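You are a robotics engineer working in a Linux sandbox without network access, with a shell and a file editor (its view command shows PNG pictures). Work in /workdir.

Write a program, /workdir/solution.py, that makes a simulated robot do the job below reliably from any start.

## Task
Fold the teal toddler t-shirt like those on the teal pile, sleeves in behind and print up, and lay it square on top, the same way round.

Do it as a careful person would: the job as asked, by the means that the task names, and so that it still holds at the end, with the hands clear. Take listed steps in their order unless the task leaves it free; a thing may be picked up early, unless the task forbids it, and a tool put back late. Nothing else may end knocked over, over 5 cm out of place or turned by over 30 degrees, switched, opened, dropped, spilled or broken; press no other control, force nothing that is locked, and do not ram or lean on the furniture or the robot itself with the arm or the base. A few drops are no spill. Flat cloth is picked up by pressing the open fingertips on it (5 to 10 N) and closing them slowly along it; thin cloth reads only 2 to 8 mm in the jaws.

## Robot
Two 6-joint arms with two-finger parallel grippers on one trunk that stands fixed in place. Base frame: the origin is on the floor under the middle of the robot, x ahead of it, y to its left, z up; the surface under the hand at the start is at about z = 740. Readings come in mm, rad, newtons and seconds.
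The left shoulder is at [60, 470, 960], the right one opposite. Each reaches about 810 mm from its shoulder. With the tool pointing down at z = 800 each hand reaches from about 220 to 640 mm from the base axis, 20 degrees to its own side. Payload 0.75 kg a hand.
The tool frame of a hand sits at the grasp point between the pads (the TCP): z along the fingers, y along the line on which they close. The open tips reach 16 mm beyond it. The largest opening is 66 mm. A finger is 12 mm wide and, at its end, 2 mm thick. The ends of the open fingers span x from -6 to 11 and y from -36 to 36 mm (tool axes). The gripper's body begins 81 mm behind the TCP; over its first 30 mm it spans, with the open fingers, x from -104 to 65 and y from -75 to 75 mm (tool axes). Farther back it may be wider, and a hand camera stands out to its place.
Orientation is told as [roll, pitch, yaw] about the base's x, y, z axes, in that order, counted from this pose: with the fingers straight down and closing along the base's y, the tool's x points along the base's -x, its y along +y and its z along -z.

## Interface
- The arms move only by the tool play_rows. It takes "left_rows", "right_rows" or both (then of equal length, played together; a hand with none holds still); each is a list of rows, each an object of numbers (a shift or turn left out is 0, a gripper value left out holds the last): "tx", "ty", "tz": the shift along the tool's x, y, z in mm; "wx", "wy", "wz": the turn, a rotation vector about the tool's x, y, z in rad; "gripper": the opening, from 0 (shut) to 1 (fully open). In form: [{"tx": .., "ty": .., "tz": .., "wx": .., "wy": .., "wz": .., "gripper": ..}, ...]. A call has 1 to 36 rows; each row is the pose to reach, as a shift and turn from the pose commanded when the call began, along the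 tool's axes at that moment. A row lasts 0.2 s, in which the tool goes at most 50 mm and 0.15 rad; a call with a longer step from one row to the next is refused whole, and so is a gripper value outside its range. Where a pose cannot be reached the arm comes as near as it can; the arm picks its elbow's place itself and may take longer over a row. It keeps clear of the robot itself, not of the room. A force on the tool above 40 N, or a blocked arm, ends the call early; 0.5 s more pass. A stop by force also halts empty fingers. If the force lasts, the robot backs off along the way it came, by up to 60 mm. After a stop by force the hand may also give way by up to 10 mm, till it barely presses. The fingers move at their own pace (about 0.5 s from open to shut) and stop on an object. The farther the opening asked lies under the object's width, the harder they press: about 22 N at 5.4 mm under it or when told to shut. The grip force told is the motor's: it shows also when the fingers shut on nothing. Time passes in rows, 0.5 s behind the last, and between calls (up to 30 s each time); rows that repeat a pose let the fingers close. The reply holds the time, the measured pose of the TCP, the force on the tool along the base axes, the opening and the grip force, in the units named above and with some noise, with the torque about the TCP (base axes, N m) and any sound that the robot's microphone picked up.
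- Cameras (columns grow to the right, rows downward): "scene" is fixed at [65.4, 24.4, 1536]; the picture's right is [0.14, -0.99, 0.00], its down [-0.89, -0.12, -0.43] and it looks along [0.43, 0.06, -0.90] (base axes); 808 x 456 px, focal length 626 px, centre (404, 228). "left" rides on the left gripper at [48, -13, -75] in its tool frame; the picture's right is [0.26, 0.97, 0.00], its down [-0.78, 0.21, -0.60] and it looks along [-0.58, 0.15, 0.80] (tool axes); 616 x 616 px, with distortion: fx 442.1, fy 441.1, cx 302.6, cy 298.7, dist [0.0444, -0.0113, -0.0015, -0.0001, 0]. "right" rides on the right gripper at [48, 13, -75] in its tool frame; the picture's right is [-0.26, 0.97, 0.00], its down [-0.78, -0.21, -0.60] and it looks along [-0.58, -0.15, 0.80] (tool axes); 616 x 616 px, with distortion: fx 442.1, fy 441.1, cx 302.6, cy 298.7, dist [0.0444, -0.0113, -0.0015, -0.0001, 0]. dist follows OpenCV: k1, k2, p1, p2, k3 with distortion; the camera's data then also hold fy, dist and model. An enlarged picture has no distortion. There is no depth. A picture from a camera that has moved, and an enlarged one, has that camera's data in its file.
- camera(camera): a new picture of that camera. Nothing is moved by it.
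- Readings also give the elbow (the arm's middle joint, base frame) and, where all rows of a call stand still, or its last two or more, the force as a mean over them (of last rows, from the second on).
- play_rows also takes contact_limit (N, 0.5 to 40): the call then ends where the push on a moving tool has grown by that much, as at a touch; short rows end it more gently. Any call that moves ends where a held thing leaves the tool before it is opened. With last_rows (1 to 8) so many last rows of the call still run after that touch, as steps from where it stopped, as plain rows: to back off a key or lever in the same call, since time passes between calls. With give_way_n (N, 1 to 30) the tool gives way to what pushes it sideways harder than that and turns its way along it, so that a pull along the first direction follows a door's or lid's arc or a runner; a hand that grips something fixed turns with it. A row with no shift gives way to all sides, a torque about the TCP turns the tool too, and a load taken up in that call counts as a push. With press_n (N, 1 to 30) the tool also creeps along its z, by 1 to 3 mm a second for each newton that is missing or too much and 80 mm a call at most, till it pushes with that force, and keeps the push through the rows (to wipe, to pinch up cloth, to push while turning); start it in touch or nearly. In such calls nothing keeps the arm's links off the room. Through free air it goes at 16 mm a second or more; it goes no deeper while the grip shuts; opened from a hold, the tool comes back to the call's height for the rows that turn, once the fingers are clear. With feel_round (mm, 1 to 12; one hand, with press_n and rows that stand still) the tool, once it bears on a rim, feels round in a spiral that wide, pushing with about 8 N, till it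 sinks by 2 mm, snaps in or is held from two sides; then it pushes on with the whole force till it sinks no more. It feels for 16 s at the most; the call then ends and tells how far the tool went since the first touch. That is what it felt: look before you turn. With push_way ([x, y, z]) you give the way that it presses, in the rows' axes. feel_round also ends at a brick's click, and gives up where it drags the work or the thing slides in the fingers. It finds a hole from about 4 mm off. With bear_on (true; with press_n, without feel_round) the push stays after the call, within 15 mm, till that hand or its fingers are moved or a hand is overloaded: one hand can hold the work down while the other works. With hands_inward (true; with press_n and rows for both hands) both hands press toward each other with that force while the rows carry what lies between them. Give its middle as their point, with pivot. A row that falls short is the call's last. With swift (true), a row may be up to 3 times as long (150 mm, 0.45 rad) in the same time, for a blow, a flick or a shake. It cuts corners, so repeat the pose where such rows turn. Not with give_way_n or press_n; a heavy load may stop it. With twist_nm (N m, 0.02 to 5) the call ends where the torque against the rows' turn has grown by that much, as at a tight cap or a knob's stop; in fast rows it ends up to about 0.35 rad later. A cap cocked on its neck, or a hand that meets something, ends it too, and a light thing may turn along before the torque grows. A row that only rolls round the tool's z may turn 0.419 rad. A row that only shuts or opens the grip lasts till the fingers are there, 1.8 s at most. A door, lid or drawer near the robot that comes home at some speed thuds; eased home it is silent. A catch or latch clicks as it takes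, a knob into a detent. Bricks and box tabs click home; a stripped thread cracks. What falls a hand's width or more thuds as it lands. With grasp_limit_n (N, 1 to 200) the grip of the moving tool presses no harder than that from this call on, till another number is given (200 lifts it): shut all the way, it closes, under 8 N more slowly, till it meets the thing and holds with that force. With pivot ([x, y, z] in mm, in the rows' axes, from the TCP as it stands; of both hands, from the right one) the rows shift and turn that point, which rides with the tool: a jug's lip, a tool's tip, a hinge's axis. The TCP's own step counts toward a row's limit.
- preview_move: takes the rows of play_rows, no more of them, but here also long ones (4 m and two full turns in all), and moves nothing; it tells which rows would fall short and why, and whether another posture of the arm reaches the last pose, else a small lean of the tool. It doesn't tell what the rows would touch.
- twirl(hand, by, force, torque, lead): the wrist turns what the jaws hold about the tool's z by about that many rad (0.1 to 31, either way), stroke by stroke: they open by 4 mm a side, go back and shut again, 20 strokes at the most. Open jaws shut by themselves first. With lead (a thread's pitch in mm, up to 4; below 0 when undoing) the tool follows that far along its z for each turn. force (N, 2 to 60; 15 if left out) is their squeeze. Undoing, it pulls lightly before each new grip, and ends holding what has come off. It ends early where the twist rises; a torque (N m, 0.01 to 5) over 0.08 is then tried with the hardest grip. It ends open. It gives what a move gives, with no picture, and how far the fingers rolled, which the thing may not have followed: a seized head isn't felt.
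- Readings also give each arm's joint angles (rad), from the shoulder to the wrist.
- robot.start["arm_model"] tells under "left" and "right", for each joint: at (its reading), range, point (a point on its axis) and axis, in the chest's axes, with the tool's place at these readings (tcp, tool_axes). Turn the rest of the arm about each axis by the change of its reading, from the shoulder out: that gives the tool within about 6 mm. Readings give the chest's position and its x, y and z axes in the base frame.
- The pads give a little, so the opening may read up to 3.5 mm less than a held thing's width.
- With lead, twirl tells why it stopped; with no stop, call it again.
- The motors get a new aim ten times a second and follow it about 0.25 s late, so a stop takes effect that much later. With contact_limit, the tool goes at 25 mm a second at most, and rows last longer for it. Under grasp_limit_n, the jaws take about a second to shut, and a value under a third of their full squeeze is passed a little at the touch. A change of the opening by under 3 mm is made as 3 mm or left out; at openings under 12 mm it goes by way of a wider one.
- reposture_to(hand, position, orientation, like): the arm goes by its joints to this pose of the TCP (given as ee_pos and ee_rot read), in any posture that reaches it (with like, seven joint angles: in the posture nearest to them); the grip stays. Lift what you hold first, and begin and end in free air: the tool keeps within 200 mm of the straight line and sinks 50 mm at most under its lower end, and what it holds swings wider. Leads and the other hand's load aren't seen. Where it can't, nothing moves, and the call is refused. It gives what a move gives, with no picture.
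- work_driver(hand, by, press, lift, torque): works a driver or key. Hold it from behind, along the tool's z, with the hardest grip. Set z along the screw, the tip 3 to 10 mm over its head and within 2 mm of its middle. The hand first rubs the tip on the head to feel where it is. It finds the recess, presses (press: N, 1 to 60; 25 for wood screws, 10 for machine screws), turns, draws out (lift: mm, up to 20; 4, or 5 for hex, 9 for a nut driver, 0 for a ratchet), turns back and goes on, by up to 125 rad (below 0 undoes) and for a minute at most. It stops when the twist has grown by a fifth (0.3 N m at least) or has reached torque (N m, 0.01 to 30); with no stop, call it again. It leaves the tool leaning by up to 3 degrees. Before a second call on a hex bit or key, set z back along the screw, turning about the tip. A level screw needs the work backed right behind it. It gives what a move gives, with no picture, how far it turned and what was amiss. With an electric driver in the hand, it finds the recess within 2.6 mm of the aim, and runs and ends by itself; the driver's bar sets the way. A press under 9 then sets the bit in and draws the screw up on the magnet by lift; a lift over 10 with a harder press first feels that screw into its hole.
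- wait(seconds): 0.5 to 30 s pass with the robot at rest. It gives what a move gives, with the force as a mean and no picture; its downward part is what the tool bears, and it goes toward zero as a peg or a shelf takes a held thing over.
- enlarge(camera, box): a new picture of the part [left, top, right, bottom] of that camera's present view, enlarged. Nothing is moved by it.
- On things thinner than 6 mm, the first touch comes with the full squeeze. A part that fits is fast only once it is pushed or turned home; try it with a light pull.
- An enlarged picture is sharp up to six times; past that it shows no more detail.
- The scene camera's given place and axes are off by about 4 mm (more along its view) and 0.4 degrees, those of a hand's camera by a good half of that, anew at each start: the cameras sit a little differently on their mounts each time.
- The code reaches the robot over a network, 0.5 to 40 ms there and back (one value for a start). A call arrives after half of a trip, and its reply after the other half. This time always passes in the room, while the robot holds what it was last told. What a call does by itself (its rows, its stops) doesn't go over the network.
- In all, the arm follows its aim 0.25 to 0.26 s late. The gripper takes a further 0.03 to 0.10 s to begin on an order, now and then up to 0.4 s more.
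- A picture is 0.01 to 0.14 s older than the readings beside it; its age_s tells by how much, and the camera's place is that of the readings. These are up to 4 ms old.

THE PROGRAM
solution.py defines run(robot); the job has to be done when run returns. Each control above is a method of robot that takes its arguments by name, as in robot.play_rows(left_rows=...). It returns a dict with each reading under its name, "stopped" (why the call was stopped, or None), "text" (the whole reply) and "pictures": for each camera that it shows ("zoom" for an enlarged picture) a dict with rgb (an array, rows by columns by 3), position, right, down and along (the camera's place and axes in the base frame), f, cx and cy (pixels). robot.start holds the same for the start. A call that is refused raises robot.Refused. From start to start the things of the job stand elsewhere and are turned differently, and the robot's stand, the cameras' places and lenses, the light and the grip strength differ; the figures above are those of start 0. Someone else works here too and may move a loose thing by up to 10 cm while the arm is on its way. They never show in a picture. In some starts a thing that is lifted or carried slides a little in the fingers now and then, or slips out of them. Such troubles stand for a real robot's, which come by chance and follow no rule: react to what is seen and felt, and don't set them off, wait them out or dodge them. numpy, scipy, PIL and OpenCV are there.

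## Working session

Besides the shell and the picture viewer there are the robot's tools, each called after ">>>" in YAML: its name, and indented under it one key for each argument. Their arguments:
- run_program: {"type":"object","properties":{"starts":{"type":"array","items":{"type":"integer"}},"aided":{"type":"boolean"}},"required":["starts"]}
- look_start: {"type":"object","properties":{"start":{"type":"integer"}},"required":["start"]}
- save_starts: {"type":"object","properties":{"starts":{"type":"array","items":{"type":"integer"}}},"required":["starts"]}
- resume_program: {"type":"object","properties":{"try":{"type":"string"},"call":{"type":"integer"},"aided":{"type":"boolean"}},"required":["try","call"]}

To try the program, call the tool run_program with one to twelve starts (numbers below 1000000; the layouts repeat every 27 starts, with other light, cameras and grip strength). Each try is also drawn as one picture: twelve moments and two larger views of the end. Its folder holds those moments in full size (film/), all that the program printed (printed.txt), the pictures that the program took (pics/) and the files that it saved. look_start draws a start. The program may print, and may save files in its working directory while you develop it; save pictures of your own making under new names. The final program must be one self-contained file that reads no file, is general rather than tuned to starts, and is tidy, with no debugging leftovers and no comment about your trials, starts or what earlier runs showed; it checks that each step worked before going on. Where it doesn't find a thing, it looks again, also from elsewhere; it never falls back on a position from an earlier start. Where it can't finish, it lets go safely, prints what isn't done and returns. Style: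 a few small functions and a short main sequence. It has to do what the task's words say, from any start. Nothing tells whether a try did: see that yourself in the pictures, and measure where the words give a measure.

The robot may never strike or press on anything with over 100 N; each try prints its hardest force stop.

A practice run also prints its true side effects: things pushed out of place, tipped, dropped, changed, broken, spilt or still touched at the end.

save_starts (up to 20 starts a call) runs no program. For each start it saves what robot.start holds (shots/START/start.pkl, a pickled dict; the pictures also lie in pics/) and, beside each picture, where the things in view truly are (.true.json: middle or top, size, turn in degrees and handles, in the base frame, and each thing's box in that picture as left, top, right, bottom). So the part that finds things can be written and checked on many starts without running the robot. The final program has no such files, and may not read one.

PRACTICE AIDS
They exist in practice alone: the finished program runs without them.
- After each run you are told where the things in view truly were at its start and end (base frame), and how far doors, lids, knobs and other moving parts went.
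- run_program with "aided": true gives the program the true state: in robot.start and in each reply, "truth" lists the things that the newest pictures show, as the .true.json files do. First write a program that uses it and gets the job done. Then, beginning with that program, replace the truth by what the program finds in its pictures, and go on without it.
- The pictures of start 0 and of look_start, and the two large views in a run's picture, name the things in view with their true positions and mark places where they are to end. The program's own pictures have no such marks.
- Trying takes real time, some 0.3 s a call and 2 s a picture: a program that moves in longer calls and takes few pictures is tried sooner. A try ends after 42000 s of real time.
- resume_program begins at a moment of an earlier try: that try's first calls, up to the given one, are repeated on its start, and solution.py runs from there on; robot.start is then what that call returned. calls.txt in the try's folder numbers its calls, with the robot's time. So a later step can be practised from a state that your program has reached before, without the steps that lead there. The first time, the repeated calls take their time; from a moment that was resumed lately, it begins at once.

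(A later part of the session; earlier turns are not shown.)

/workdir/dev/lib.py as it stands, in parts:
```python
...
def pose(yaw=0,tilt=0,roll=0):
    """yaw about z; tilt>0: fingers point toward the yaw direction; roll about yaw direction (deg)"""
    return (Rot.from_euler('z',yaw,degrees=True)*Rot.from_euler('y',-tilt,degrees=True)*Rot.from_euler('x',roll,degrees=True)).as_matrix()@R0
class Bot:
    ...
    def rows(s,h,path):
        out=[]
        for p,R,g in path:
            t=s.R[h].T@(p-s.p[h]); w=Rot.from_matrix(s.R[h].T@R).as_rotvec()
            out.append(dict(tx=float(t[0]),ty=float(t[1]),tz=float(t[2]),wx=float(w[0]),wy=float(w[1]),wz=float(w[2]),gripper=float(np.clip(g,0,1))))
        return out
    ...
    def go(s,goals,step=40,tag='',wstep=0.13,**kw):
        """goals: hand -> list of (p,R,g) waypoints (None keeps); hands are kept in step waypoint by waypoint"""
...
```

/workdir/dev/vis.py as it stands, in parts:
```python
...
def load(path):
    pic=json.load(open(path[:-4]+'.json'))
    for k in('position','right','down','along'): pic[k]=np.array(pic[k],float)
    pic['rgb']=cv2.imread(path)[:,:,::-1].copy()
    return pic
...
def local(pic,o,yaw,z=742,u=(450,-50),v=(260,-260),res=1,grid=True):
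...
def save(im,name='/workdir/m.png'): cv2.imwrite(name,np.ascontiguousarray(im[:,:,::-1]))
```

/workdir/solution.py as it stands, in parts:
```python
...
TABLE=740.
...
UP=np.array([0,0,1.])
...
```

View /workdir/m.png

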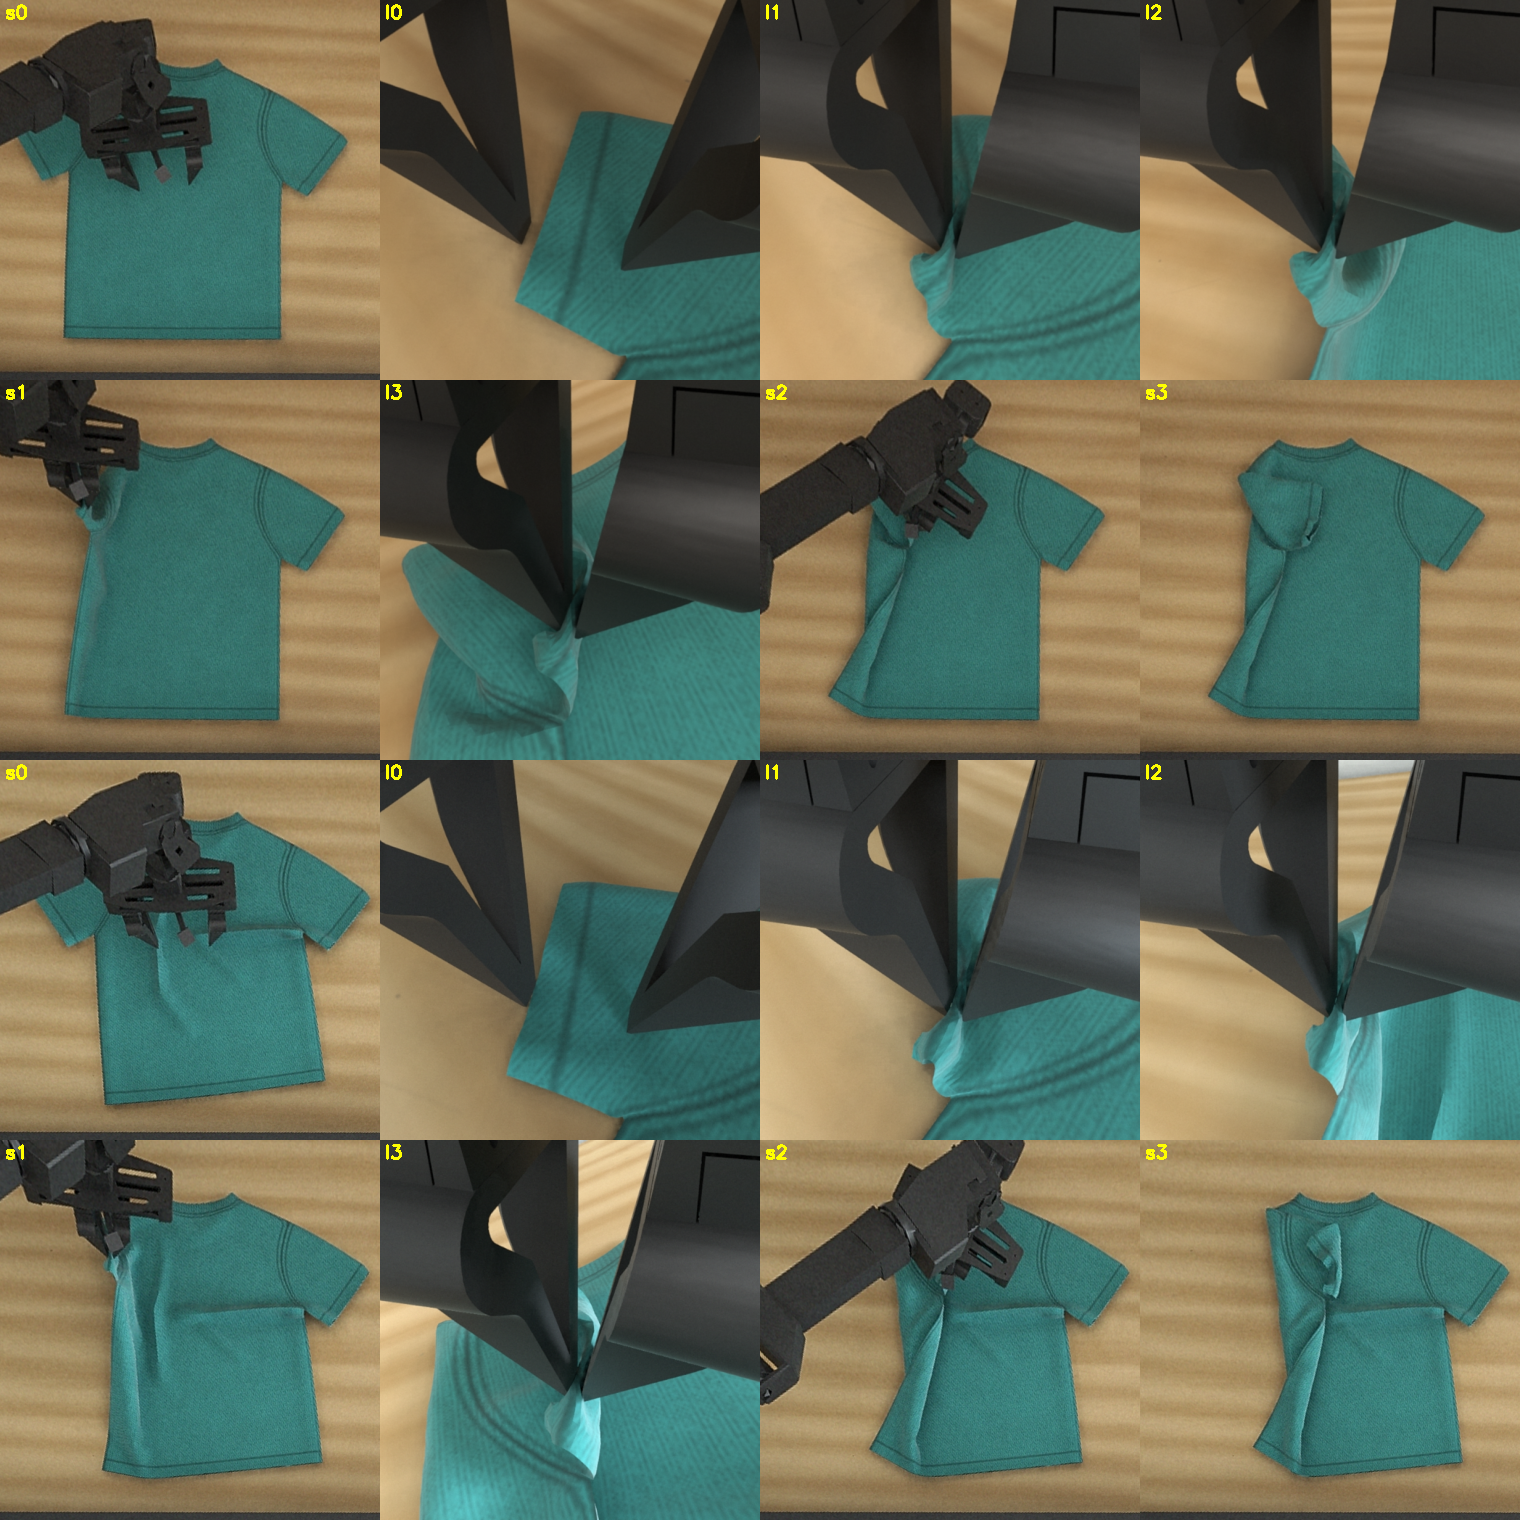

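```bash
cd /workdir/dev; python3 -c "
from vis import *
def ray(p,u,v):
    return p['along']+p['right']*(u-p['cx'])/p['f']+p['down']*(v-p['cy'])/p['f']
def hit(p,u,v,z):
    d=ray(p,u,v); return p['position']+d*(z-p['position'][2])/d[2]
a=load('../shots/6/pics/000_scene.png'); b=load('../shots/3/pics/000_scene.png'); c=load('../shots/0/pics/000_scene.png')
for z in (740,760,780,800,820,840): print(z,hit(a,137,176,z).round(),hit(a,148,192,z).round(),hit(b,400,324,z).round(),hit(c,400,404,z).round())
ims=[]
for s,o,yaw in((0,(377,-301),-14),(6,(439,-407),28),(3,(339,-520),29),(1,(320,-409),-4)):
    p=load(f'../shots/{s}/pics/000_scene.png') if s else load('../runs/004_start0/pics/002_scene.png')
    ims.append(local(p,o,np.radians(yaw),779,(140,-140),(140,-140),0.65))
save(np.hstack(ims))
"
```

```text
740 [ 125. -641.  740.] [ 159. -610.  740.] [ 168. -100.  740.] [204.  49. 740.]
760 [ 135. -631.  760.] [ 168. -600.  760.] [ 168. -100.  760.] [200.  48. 760.]
780 [ 145. -620.  780.] [ 177. -590.  780.] [ 168. -100.  780.] [197.  47. 780.]
800 [ 155. -609.  800.] [ 187. -579.  800.] [ 169. -100.  800.] [193.  47. 800.]
820 [ 165. -599.  820.] [ 196. -569.  820.] [ 169. -100.  820.] [190.  46. 820.]
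840 [ 175. -588.  840.] [ 206. -559.  840.] [ 169. -100.  840.] [186.  46. 840.]
```

View /workdir/m.png

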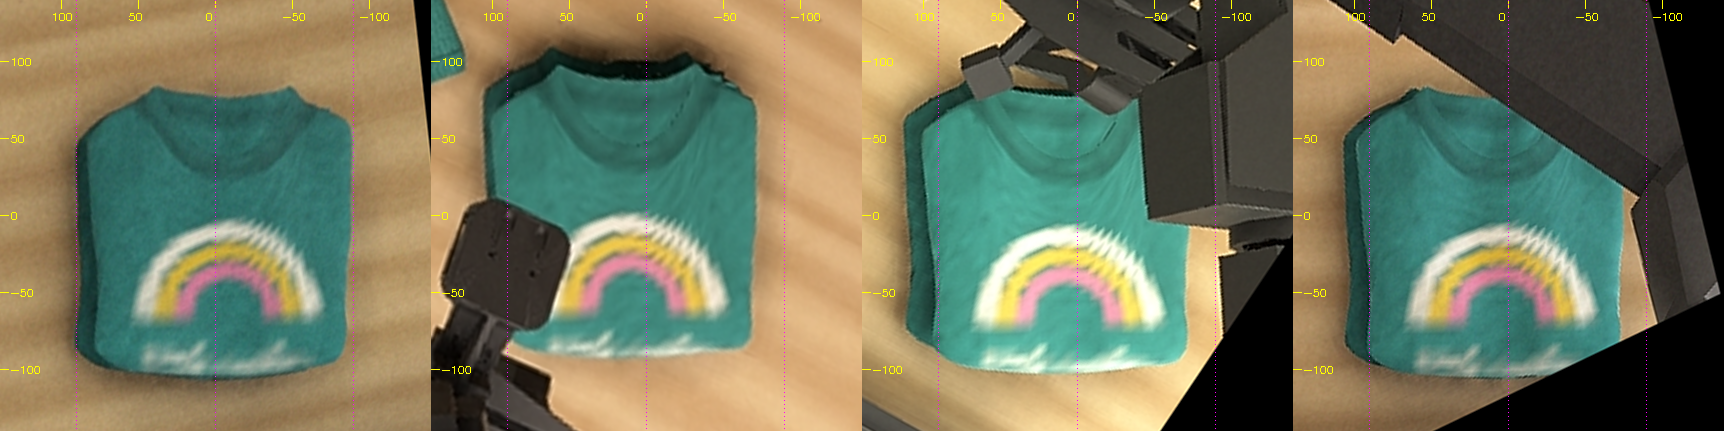

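```bash
cd /workdir; cat > dev/e3.py <<'EOF'
def run(robot):
    b=Bot(robot); t=time.time()
    b.go({'left':([300,300,900],pose(0),.5),'right':([330,-400,950],pose(0),.5)},step=45)
    def pv(h,p,R):
        r=robot.preview_move(**{h+'_rows':b.rows(h,[(np.array(p,float)+[20,0,80],R,.5),(np.array(p,float),R,.5)])})
        return r
    r=pv('left',[200,100,745],pose(0)); print(r)
    for yaw,tilt,roll in((0,0,0),(45,0,0),(90,0,0),(-45,0,0),(-90,0,0),(0,-15,0),(0,20,0),(45,20,0),(-45,20,0),(90,0,20)):
        for x in(185,205,225,245):
            r=pv('left',[x,100,745],pose(yaw,tilt,roll))
            print(yaw,tilt,roll,x,r['text'].replace('\n',' | ')[:260])
    for p,R in(([240,150,745],pose(45,20)),([240,200,745],pose(45,35)),([240,120,745],pose(0)),([240,100,745],pose(0)),([220,-420,790],pose(0)),([250,-420,790],pose(0,20)),([420,-420,790],pose(0,-45)),([550,-420,790],pose(0,-30)),([550,-420,790],pose(180,30))):
        print(p,pv('right',p,R)['text'].replace('\n',' | ')[:400])
    print(time.time()-t)
EOF
cat dev/lib.py dev/e3.py > solution.py
```

```text
(no output)
```

>>> run_program:
  starts: [0]
  aided: true

```text
start 0: the program ran to its end; ended at 3 s after 51 calls; force stops 0; side effects: none; picture: runs/006_start0/film.png
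truly, at the start (base frame, mm): teal toddler t-shirt middle [439.0, 89.0, 742.0], its own corners (two of the hem, then the upper outer ends) [[215.0, -33.0, 742.0], [256.0, 265.0, 743.0], [570.0, 303.0, 743.0], [508.0, -153.0, 743.0]], the middle of its top edge [617.0, 64.0, 742.0], 100% lying open; folded teal t-shirt middle [377.0, -301.0, 770.0], turned -104.0 degrees; folded teal t-shirt middle [381.0, -298.0, 750.0], turned -107.0 degrees
truly, at the end (base frame, mm): teal toddler t-shirt middle [439.0, 89.0, 742.0], its own corners (two of the hem, then the upper outer ends) [[215.0, -33.0, 742.0], [256.0, 265.0, 743.0], [570.0, 303.0, 743.0], [508.0, -153.0, 743.0]], the middle of its top edge [617.0, 64.0, 742.0], 100% lying open; folded teal t-shirt middle [377.0, -301.0, 770.0], turned -104.0 degrees; folded teal t-shirt middle [381.0, -298.0, 750.0], turned -107.0 degrees
left hand would fall short: row 2 (row 2: the arm would meet the robot's body; short by 84.0 mm and 0.017 rad; no clear posture reaches the last pose from here)
-45 20 0 205 left hand would fall short: row 2 (row 2: the arm would meet the robot's body; short by 66.0 mm and 0.0 rad; no clear posture reaches the last pose from here)
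-45 20 0 225 left hand would fall short: row 2 (row 2: the arm would meet the robot's body; short by 46.0 mm and 0.0 rad; no clear posture reaches the last pose from here; it does with the tool turned by [-0.349, 0.349, -0.192] rad about the base axes)
-45 20 0 245 left hand would fall short: row 2 (row 2: the arm would meet the robot's body; short by 26.0 mm and 0.0 rad; no clear posture reaches the last pose from here; it does with the tool turned by [-0.175, 0.175, -0.087] rad about the base axes)
90 0 20 185 left hand would fall short: row 2 (row 2: the arm would meet the robot's body; short by 59.0 mm and 0.0 rad; no clear posture reaches the last pose from here)
90 0 20 205 every row is in reach
90 0 20 225 every row is in reach
90 0 20 245 every row is in reach
[240, 150, 745] right hand would fall short: row 2 (row 2: the arm would meet the robot's body; short by 22.0 mm and 0.0 rad; no clear posture reaches the last pose from here; it does with the tool turned by [0.349, 0.349, 0.192] rad about the base axes)
[240, 200, 745] right hand would fall short: row 2 (row 2: the arm would meet the robot's body; short by 49.0 mm and 0.0 rad; no clear posture reaches the last pose from here)
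[240, 120, 745] right hand would fall short: row 1, 2 (row 1: joint 2 at its end (1 is at the shoulder); short by 23.0 mm and 0.0 rad; no clear posture reaches the last pose from here; it does with the tool turned by [0.524, 0.0, 0.0] rad about the base axes)
[240, 100, 745] every row is in reach
[220, -420, 790] every row is in reach
[250, -420, 790] right hand would fall short: row 2 (row 2: the arm can't take that pose from this posture; short by 7.0 mm and 0.0 rad; another posture of the arm reaches the last pose)
[420, -420, 790] every row is in reach
[550, -420, 790] right hand would fall short: row 1 (row 1: joint 2, 5 at its end (1 is at the shoulder); short by 11.0 mm and 0.017 rad; another posture of the arm reaches the last pose)
[550, -420, 790] right hand would fall short: row 1 (row 1: joint 2, 5 at its end (1 is at the shoulder); short by 13.0 mm and 0.157 rad; another posture of the arm reaches the last pose)
9.340111255645752
```

```bash
cd /workdir; cat runs/006_start0/printed.txt | cut -c1-700 | head -70
```

```text
 t=2.0 left cmd=[300. 300. 900.] pos=[299.3, 300.2, 898.9] rot=[0.007, 0.009, -0.004] F=[8.7, -7.5, -1.7] gap=33.1 gf=0.0 stop=None
 t=2.0 right cmd=[ 330. -400.  950.] pos=[329.6, -396.9, 943.8] rot=[0.003, 0.012, 0.005] F=[9.5, 1.9, 1.4] gap=33.1 gf=0.0 stop=None
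{'stopped': None, 'text': "left hand would fall short: row 2 (row 2: the arm would meet the robot's body; short by 18.0 mm and 0.0 rad; no clear posture reaches the last pose from here; it does with the tool turned by [0.0, 0.524, 0.0] rad about the base axes)", 'left hand would fall short': "row 2 (row 2: the arm would meet the robot's body; short by 18.0 mm and 0.0 rad; no clear posture reaches the last pose from here; it does with the tool turned by [0.0, 0.524, 0.0] rad about the base axes)", 'truth': [{'name': 'teal toddler t-shirt', 'centre': [439.0, 89.0, 742.0], 'corners': [[215.0, -33.0, 742.0], [508.0, -153.0, 743.0], [570.0, 303.0, 743.0], [256.0, 265.0, 743.0]], 'top_z': 748.0, '
0 0 0 185 left hand would fall short: row 2 (row 2: the arm would meet the robot's body; short by 48.0 mm and 0.0 rad; no clear posture reaches the last pose from here; it does with the tool turned by [0.0, 0.524, 0.0] rad about the base axes)
0 0 0 205 left hand would fall short: row 2 (row 2: the arm would meet the robot's body; short by 18.0 mm and 0.0 rad; no clear posture reaches the last pose from here; it does with the tool turned by [-0.367, 0.367, -0.017] rad about the base axes)
0 0 0 225 left hand would fall short: row 2 (row 2: the arm would meet the robot's body; short by 17.0 mm and 0.0 rad; no clear posture reaches the last pose from here; it does with the tool turned by [-0.192, 0.192, 0.0] rad about the base axes)
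0 0 0 245 every row is in reach
45 0 0 185 left hand would fall short: row 2 (row 2: the arm would meet the robot's body; short by 79.0 mm and 0.0 rad; no clear posture reaches the last pose from here)
45 0 0 205 left hand would fall short: row 2 (row 2: the arm would meet the robot's body; short by 50.0 mm and 0.0 rad; no clear posture reaches the last pose from here; it does with the tool turned by [0.0, 0.524, 0.0] rad about the base axes)
45 0 0 225 left hand would fall short: row 2 (row 2: the arm would meet the robot's body; short by 14.0 mm and 0.0 rad; no clear posture reaches the last pose from here; it does with the tool turned by [-0.192, 0.192, 0.0] rad about the base axes)
45 0 0 245 every row is in reach
90 0 0 185 left hand would fall short: row 2 (row 2: the arm would meet the robot's body; short by 77.0 mm and 0.0 rad; no clear posture reaches the last pose from here)
90 0 0 205 left hand would fall short: row 2 (row 2: the arm would meet the robot's body; short by 46.0 mm and 0.0 rad; no clear posture reaches the last pose from here; it does with the tool turned by [0.0, 0.524, 0.0] rad about the base axes)
90 0 0 225 left hand would fall short: row 2 (row 2: the arm would meet the robot's body; short by 13.0 mm and 0.0 rad; no clear posture reaches the last pose from here; it does with the tool turned by [0.0, 0.262, 0.0] rad about the base axes)
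90 0 0 245 left hand would fall short: row 2 (row 2: the arm would meet the robot's body; short by 13.0 mm and 0.0 rad; no clear posture reaches the last pose from here; it does with the tool turned by [-0.192, 0.192, 0.0] rad about the base axes)
-45 0 0 185 left hand would fall short: row 2 (row 2: the arm would meet the robot's body; short by 79.0 mm and 0.0 rad; no clear posture reaches the last pose from here)
-45 0 0 205 left hand would fall short: row 2 (row 2: the arm would meet the robot's body; short by 50.0 mm and 0.0 rad; no clear posture reaches the last pose from here; it does with the tool turned by [-0.367, 0.367, -0.017] rad about the base axes)
-45 0 0 225 left hand would fall short: row 2 (row 2: the arm would meet the robot's body; short by 14.0 mm and 0.0 rad; no clear posture reaches the last pose from here; it does with the tool turned by [-0.192, 0.192, 0.0] rad about the base axes)
-45 0 0 245 every row is in reach
-90 0 0 185 left hand would fall short: row 2 (row 2: the arm would meet the robot's body; short by 77.0 mm and 0.0 rad; no clear posture reaches the last pose from here)
-90 0 0 205 left hand would fall short: row 2 (row 2: the arm would meet the robot's body; short by 45.0 mm and 0.0 rad; no clear posture reaches the last pose from here; it does with the tool turned by [0.0, 0.524, 0.0] rad about the base axes)
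-90 0 0 225 left hand would fall short: row 2 (row 2: the arm would meet the robot's body; short by 13.0 mm and 0.0 rad; no clear posture reaches the last pose from here; it does with the tool turned by [0.0, 0.262, 0.0] rad about the base axes)
-90 0 0 245 left hand would fall short: row 2 (row 2: the arm would meet the robot's body; short by 11.0 mm and 0.0 rad; no clear posture reaches the last pose from here; it does with the tool turned by [0.0, 0.262, 0.0] rad about the base axes)
0 -15 0 185 left hand would fall short: row 2 (row 2: the arm would meet the robot's body; short by 16.0 mm and 0.0 rad; no clear posture reaches the last pose from here; it does with the tool turned by [-0.175, 0.192, 0.035] rad about the base axes)
0 -15 0 205 left hand would fall short: row 2 (row 2: the arm would meet the robot's body; short by 5.0 mm and 0.0 rad; no clear posture reaches the last pose from here; it does with the tool turned by [-0.175, 0.192, 0.035] rad about the base axes)
0 -15 0 225 every row is in reach
0 -15 0 245 every row is in reach
0 20 0 185 left hand would fall short: row 2 (row 2: the arm would meet the robot's body; short by 66.0 mm and 0.0 rad; no clear posture reaches the last pose from here)
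0 20 0 205 left hand would fall short: row 2 (row 2: the arm would meet the robot's body; short by 49.0 mm and 0.0 rad; no clear posture reaches the last pose from here)
0 20 0 225 left hand would fall short: row 2 (row 2: the arm would meet the robot's body; short by 43.0 mm and 0.0 rad; no clear posture reaches the last pose from here; it does with the tool turned by [0.0, 0.524, 0.0] rad about the base axes)
0 20 0 245 left hand would fall short: row 2 (row 2: the arm would meet the robot's body; short by 37.0 mm and 0.0 rad; no clear posture reaches the last pose from here; it does with the tool turned by [-0.349, 0.367, -0.14] rad about the base axes)
45 20 0 185 left hand would fall short: row 2 (row 2: the arm would meet the robot's body; short by 84.0 mm and 0.017 rad; no clear posture reaches the last pose from here)
45 20 0 205 left hand would fall short: row 2 (row 2: the arm would meet the robot's body; short by 65.0 mm and 0.0 rad; no clear posture reaches the last pose from here)
45 20 0 225 left hand would fall short: row 2 (row 2: the arm would meet the robot's body; short by 45.0 mm and 0.0 rad; no clear posture reaches the last pose from here; it does with the tool turned by [-0.017, 0.506, 0.122] rad about the base axes)
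45 20 0 245 left hand would fall short: row 2 (row 2: the arm would meet the robot's body; short by 24.0 mm and 0.0 rad; no clear posture reaches the last pose from here; it does with the tool turned by [-0.192, 0.192, 0.0] rad about the base axes)
-45 20 0 185 left hand would fall short: row 2 (row 2: the arm would meet the robot's body; short by 84.0 mm and 0.017 rad; no clear posture reaches the last pose from here)
-45 20 0 205 left hand would fall short: row 2 (row 2: the arm would meet the robot's body; short by 66.0 mm and 0.0 rad; no clear posture reaches the last pose from here)
-45 20 0 225 left hand would fall short: row 2 (row 2: the arm would meet the robot's body; short by 46.0 mm and 0.0 rad; no clear posture reaches the last pose from here; it does with the tool turned by [-0.349, 0.349, -0.192] rad about the base axes)
-45 20 0 245 left hand would fall short: row 2 (row 2: the arm would meet the robot's body; short by 26.0 mm and 0.0 rad; no clear posture reaches the last pose from here; it does with the tool turned by [-0.175, 0.175, -0.087] rad about the base axes)
90 0 20 185 left hand would fall short: row 2 (row 2: the arm would meet the robot's body; short by 59.0 mm and 0.0 rad; no clear posture reaches the last pose from here)
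90 0 20 205 every row is in reach
90 0 20 225 every row is in reach
90 0 20 245 every row is in reach
[240, 150, 745] right hand would fall short: row 2 (row 2: the arm would meet the robot's body; short by 22.0 mm and 0.0 rad; no clear posture reaches the last pose from here; it does with the tool turned by [0.349, 0.349, 0.192] rad about the base axes)
[240, 200, 745] right hand would fall short: row 2 (row 2: the arm would meet the robot's body; short by 49.0 mm and 0.0 rad; no clear posture reaches the last pose from here)
[240, 120, 745] right hand would fall short: row 1, 2 (row 1: joint 2 at its end (1 is at the shoulder); short by 23.0 mm and 0.0 rad; no clear posture reaches the last pose from here; it does with the tool turned by [0.524, 0.0, 0.0] rad about the base axes)
[240, 100, 745] every row is in reach
[220, -420, 790] every row is in reach
[250, -420, 790] right hand would fall short: row 2 (row 2: the arm can't take that pose from this posture; short by 7.0 mm and 0.0 rad; another posture of the arm reaches the last pose)
[420, -420, 790] every row is in reach
[550, -420, 790] right hand would fall short: row 1 (row 1: joint 2, 5 at its end (1 is at the shoulder); short by 11.0 mm and 0.017 rad; another posture of the arm reaches the last pose)
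[550, -420, 790] right hand would fall short: row 1 (row 1: joint 2, 5 at its end (1 is at the shoulder); short by 13.0 mm and 0.157 rad; another posture of the arm reaches the last pose)
9.340111255645752
```

```bash
cd /workdir; cat > dev/lib.py <<'EOF'
import numpy as np, cv2, time
from scipy.spatial.transform import Rotation as Rot
R0=np.diag([-1.,1,-1]); TABLE=740.; UP=np.array([0,0,1.]); TIP=16.
SH={'left':np.array([60,470,960.]),'right':np.array([60,-470,960.])}
SIDE={'left':1,'right':-1}
def rot_of(rpy): return Rot.from_euler('xyz',rpy).as_matrix()@R0
def turn(axis,deg): return Rot.from_rotvec(np.asarray(axis,float)*np.radians(deg)).as_matrix()
def dirv(deg): return np.array([np.cos(np.radians(deg)),np.sin(np.radians(deg)),0])
def pose(yaw=0,tilt=0,roll=0):
    """yaw about z; tilt>0: fingers point toward the yaw direction; roll>0: fingers point to its left (deg)"""
    return (Rot.from_euler('z',yaw,degrees=True)*Rot.from_euler('y',-tilt,degrees=True)*Rot.from_euler('x',roll,degrees=True)).as_matrix()@R0
def lean(R,toward,deg):
    """lean the hand's body toward a level direction"""
    t=np.array([toward[0],toward[1],0.]); return turn(np.cross(UP,t/np.linalg.norm(t)),deg)@R
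def overreach(h,tip,R):
    w=tip-216*R[:,2]-SH[h]
    return np.hypot(w[0],w[1])-(302+np.sqrt(max(300**2-min(w[2]-46,0)**2-max(w[2]-46,0)**2,0)))
def lean_to_reach(h,p,R,margin=10):
    for a in range(0,50):
        Q=lean(R,SH[h]-p,a)
        if overreach(h,p,Q)<=-margin: break
    return Q
class Bot:
    """poses are those of the fingertips' middle"""
    def __init__(s,robot,verbose=True):
        s.r=robot; s.last=robot.start; s.v=verbose
        s.p={};s.R={};s.g={}
        for h in('left','right'):
            s.sync(h); s.g[h]=s.last[h+'_finger_gap']
            if s.g[h]<15: s.g[h]=0
        for t in s.last.get('truth',[]):
            if 'toddler' in t['name']: s.shirt=t
    def rot(s,h): return rot_of(s.last[h+'_ee_rot'])
    def pos(s,h): return np.array(s.last[h+'_ee_pos'])+TIP*s.rot(h)[:,2]
    def sync(s,h): s.p[h]=s.pos(h); s.R[h]=s.rot(h)
    def show(s,tag,hs=('left','right')):
        l=s.last
        for h in hs:
            print(f"{tag} t={l['clock']:.1f} {h} cmd={np.round(s.p[h])} err={np.round(s.pos(h)-s.p[h],1)} rerr={np.round(np.degrees(Rot.from_matrix(s.rot(h)@s.R[h].T).as_rotvec()),1)} F={l[h+'_contact_force']} gap={l[h+'_finger_gap']} gf={l[h+'_gripper_force']}",l['stopped'] or '', ' | '.join(x for x in l['text'].split('\n') if 'short' in x)[:200])
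    def rows(s,h,path):
        out=[]; p0=s.p[h]-TIP*s.R[h][:,2]
        for p,R,g in path:
            t=s.R[h].T@(p-TIP*R[:,2]-p0); w=Rot.from_matrix(s.R[h].T@R).as_rotvec()
            out.append(dict(tx=float(t[0]),ty=float(t[1]),tz=float(t[2]),wx=float(w[0]),wy=float(w[1]),wz=float(w[2]),gripper=float(np.clip(g/66,0,1))))
        return out
    def play(s,paths,tag='',**kw):
        n=max(len(p) for p in paths.values())
        paths={h:list(p)+[p[-1]]*(n-len(p)) for h,p in paths.items()}
        k=int(np.ceil(n/36)); m=int(np.ceil(n/k))
        for i in range(0,n,m):
            s.last=s.r.play_rows(**{h+'_rows':s.rows(h,p[i:i+m]) for h,p in paths.items()},**kw)
            for h,p in paths.items(): s.p[h],s.R[h],s.g[h]=p[min(n,i+m)-1]
            if s.last['stopped']:
                for h in paths: s.sync(h)
                break
        if s.v: s.show(tag,list(paths))
        return s.last
    def go(s,goals,step=45,tag='',wstep=0.14,**kw):
        """goals: hand -> list of (p,R,g[,step]) waypoints (None keeps); hands are kept in step waypoint by waypoint"""
        goals={h:(w if isinstance(w,list) else [w]) for h,w in goals.items()}
        cur={h:(s.p[h],s.R[h],s.g[h]) for h in goals}; paths={h:[] for h in goals}
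        for k in range(max(len(w) for w in goals.values())):
            nxt={};n=1
            for h,w in goals.items():
                q=w[min(k,len(w)-1)]; st=q[3] if len(q)>3 else step
                nxt[h]=tuple(c if v is None else (np.array(v,float) if i<2 else v) for i,(v,c) in enumerate(zip(q,cur[h])))
                n=max(n,np.ceil(np.linalg.norm(nxt[h][0]-cur[h][0])/st),np.ceil(Rot.from_matrix(cur[h][1].T@nxt[h][1]).magnitude()/wstep))
            n=int(n)
            for h in goals:
                a,b=cur[h],nxt[h]; w=Rot.from_matrix(a[1].T@b[1]).as_rotvec()
                for i in range(1,n+1):
                    u=i/n; paths[h].append((a[0]+u*(b[0]-a[0]),a[1]@Rot.from_rotvec(u*w).as_matrix(),a[2]+u*(b[2]-a[2])))
            cur=nxt
        return s.play(paths,tag,**kw)
    def snap(s,cam='scene',name=None):
        r=s.r.camera(camera=cam); pic=r['pictures'][cam]
        if name: cv2.imwrite(name+'.png',pic['rgb'][:,:,::-1])
        for t in r.get('truth',[]):
            if 'toddler' in t['name']:
                s.shirt=t
                if cam=='scene': print('truth',name,t['own_corners'],t['neck'],t['top_z'])
        return pic
class Frame:
    def __init__(s,o,yaw): s.o=np.array(o[:2],float); s.yaw=yaw
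    def at(s,u,v,z=0): return np.array([*s.o,TABLE+z])+u*dirv(s.yaw)+v*dirv(s.yaw+90)
    def of(s,p): d=np.array([p[0]-s.o[0],p[1]-s.o[1],0]); return np.array([d@dirv(s.yaw),d@dirv(s.yaw+90)])
def true_frame(t):
    c=np.array(t['own_corners']);h=(c[0]+c[1])/2;d=np.array(t['neck'])-h
    return Frame(h,np.degrees(np.arctan2(d[1],d[0])))
def pinch(b,specs,margin=8,sink=12,name=None,via=None):
    """specs: hand -> (edge point, outward normal, depth, R)"""
    mid={h:e+n*(margin-d)/2 for h,(e,n,d,R) in specs.items()}
    b.go({h:(via[h] if via and h in via else [])+[(mid[h]+55*UP,R,d+margin),(mid[h]+14*UP,R,d+margin,25)] for h,(e,n,d,R) in specs.items()},tag='above')
    for h in specs: mid[h]=mid[h]+(mid[h]-b.pos(h))*[1,1,0]
    b.go({h:(mid[h]-sink*UP,None,None) for h in specs},tag='press',step=10)
    if name:
        for h in specs: b.snap(h,name+h[0]+'0')
    b.play({h:[(mid[h]-sink*UP-n*k*(d+margin)/2,R,g*(d+margin)) for k,g in((.25,.75),(.5,.5),(.75,.25),(1,0),(1,0))] for h,(e,n,d,R) in specs.items()},tag='pinch')
    if name:
        for h in specs: b.snap(h,name+h[0]+'1')
PARK={'left':([330,430,930],pose(0),40),'right':([330,-560,950],pose(0),40)}
EOF
cat > dev/e4.py <<'EOF'
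def plate_lean(x): return float(np.clip((262-x)*0.5,0,35))
def fold_seam(b,F,h,name):
    s=SIDE[h]; u=45; d=20
    while F.at(u,s*150)[0]<235 or F.at(u,s*40)[0]<235: u+=5
    e=F.at(u,s*150); R=pose(F.yaw,-plate_lean(min(e[0],F.at(u,s*40)[0])))
    other={o:PARK[o] for o in PARK if o!=h and np.linalg.norm(b.p[o]-PARK[o][0])>30}
    if other: b.go({**other,h:(e+[30,0,90],R,28)},tag='clear')
    pinch(b,{h:(e,s*dirv(F.yaw+90),d,R)},name=name)
    v0=150-d; v1=50+d-5
    way=[(F.at(u,s*(v0+(v1-v0)*k),z),R,0,15) for k,z in((0,12),(.2,30),(.5,38),(.8,28),(1,10))]
    b.go({h:way},tag='fold')
    b.snap(h,name+'2')
    b.go({h:[(None,None,22),(F.at(u,s*(v1-35),10),None,None,15),(F.at(u,s*(v1-35),50),None,None)]},tag='rel')
def fold_sleeve(b,F,h,name):
    s=SIDE[h]; d=20
    e=np.array([217,187])+40*np.array([0.854,0.52]); n=np.array([-0.52,0.854]); m=e-n*d
    pinch(b,{h:(F.at(e[0],s*e[1]),n[0]*dirv(F.yaw)+s*n[1]*dirv(F.yaw+90),d,pose(F.yaw+s*31))},name=name)
    b.snap('scene',name+'s')
    v0=m[1]; v1=2*90-v0+12
    way=[]
    for k,z in((0,12),(.12,42),(.3,62),(.5,68),(.7,60),(.88,38),(1,12)):
        P=F.at(m[0],s*(v0+(v1-v0)*k),z)
        way.append((P,lean_to_reach(h,P,pose(F.yaw+s*(31-62*k))),0,25))
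    b.go({h:way},tag='fold')
    b.snap(h,name+'2')
    P=way[-1][0]-s*30*dirv(F.yaw+90-s*31); R=lean_to_reach(h,P,pose(F.yaw-s*31))
    b.go({h:[(None,None,22),(P,R,None,15),(P+50*UP,R,None),PARK[h]]},tag='rel')
def run(robot):
    b=Bot(robot); t=time.time()
    F=true_frame(b.shirt)
    for h in('left','right'):
        fold_seam(b,F,h,h[0]+'a'); 
        fold_sleeve(b,F,h,h[0]+'b'); b.snap('scene',h[0]+'end')
    print(time.time()-t)
EOF
cat dev/lib.py dev/e4.py > solution.py
```

```text
(no output)
```

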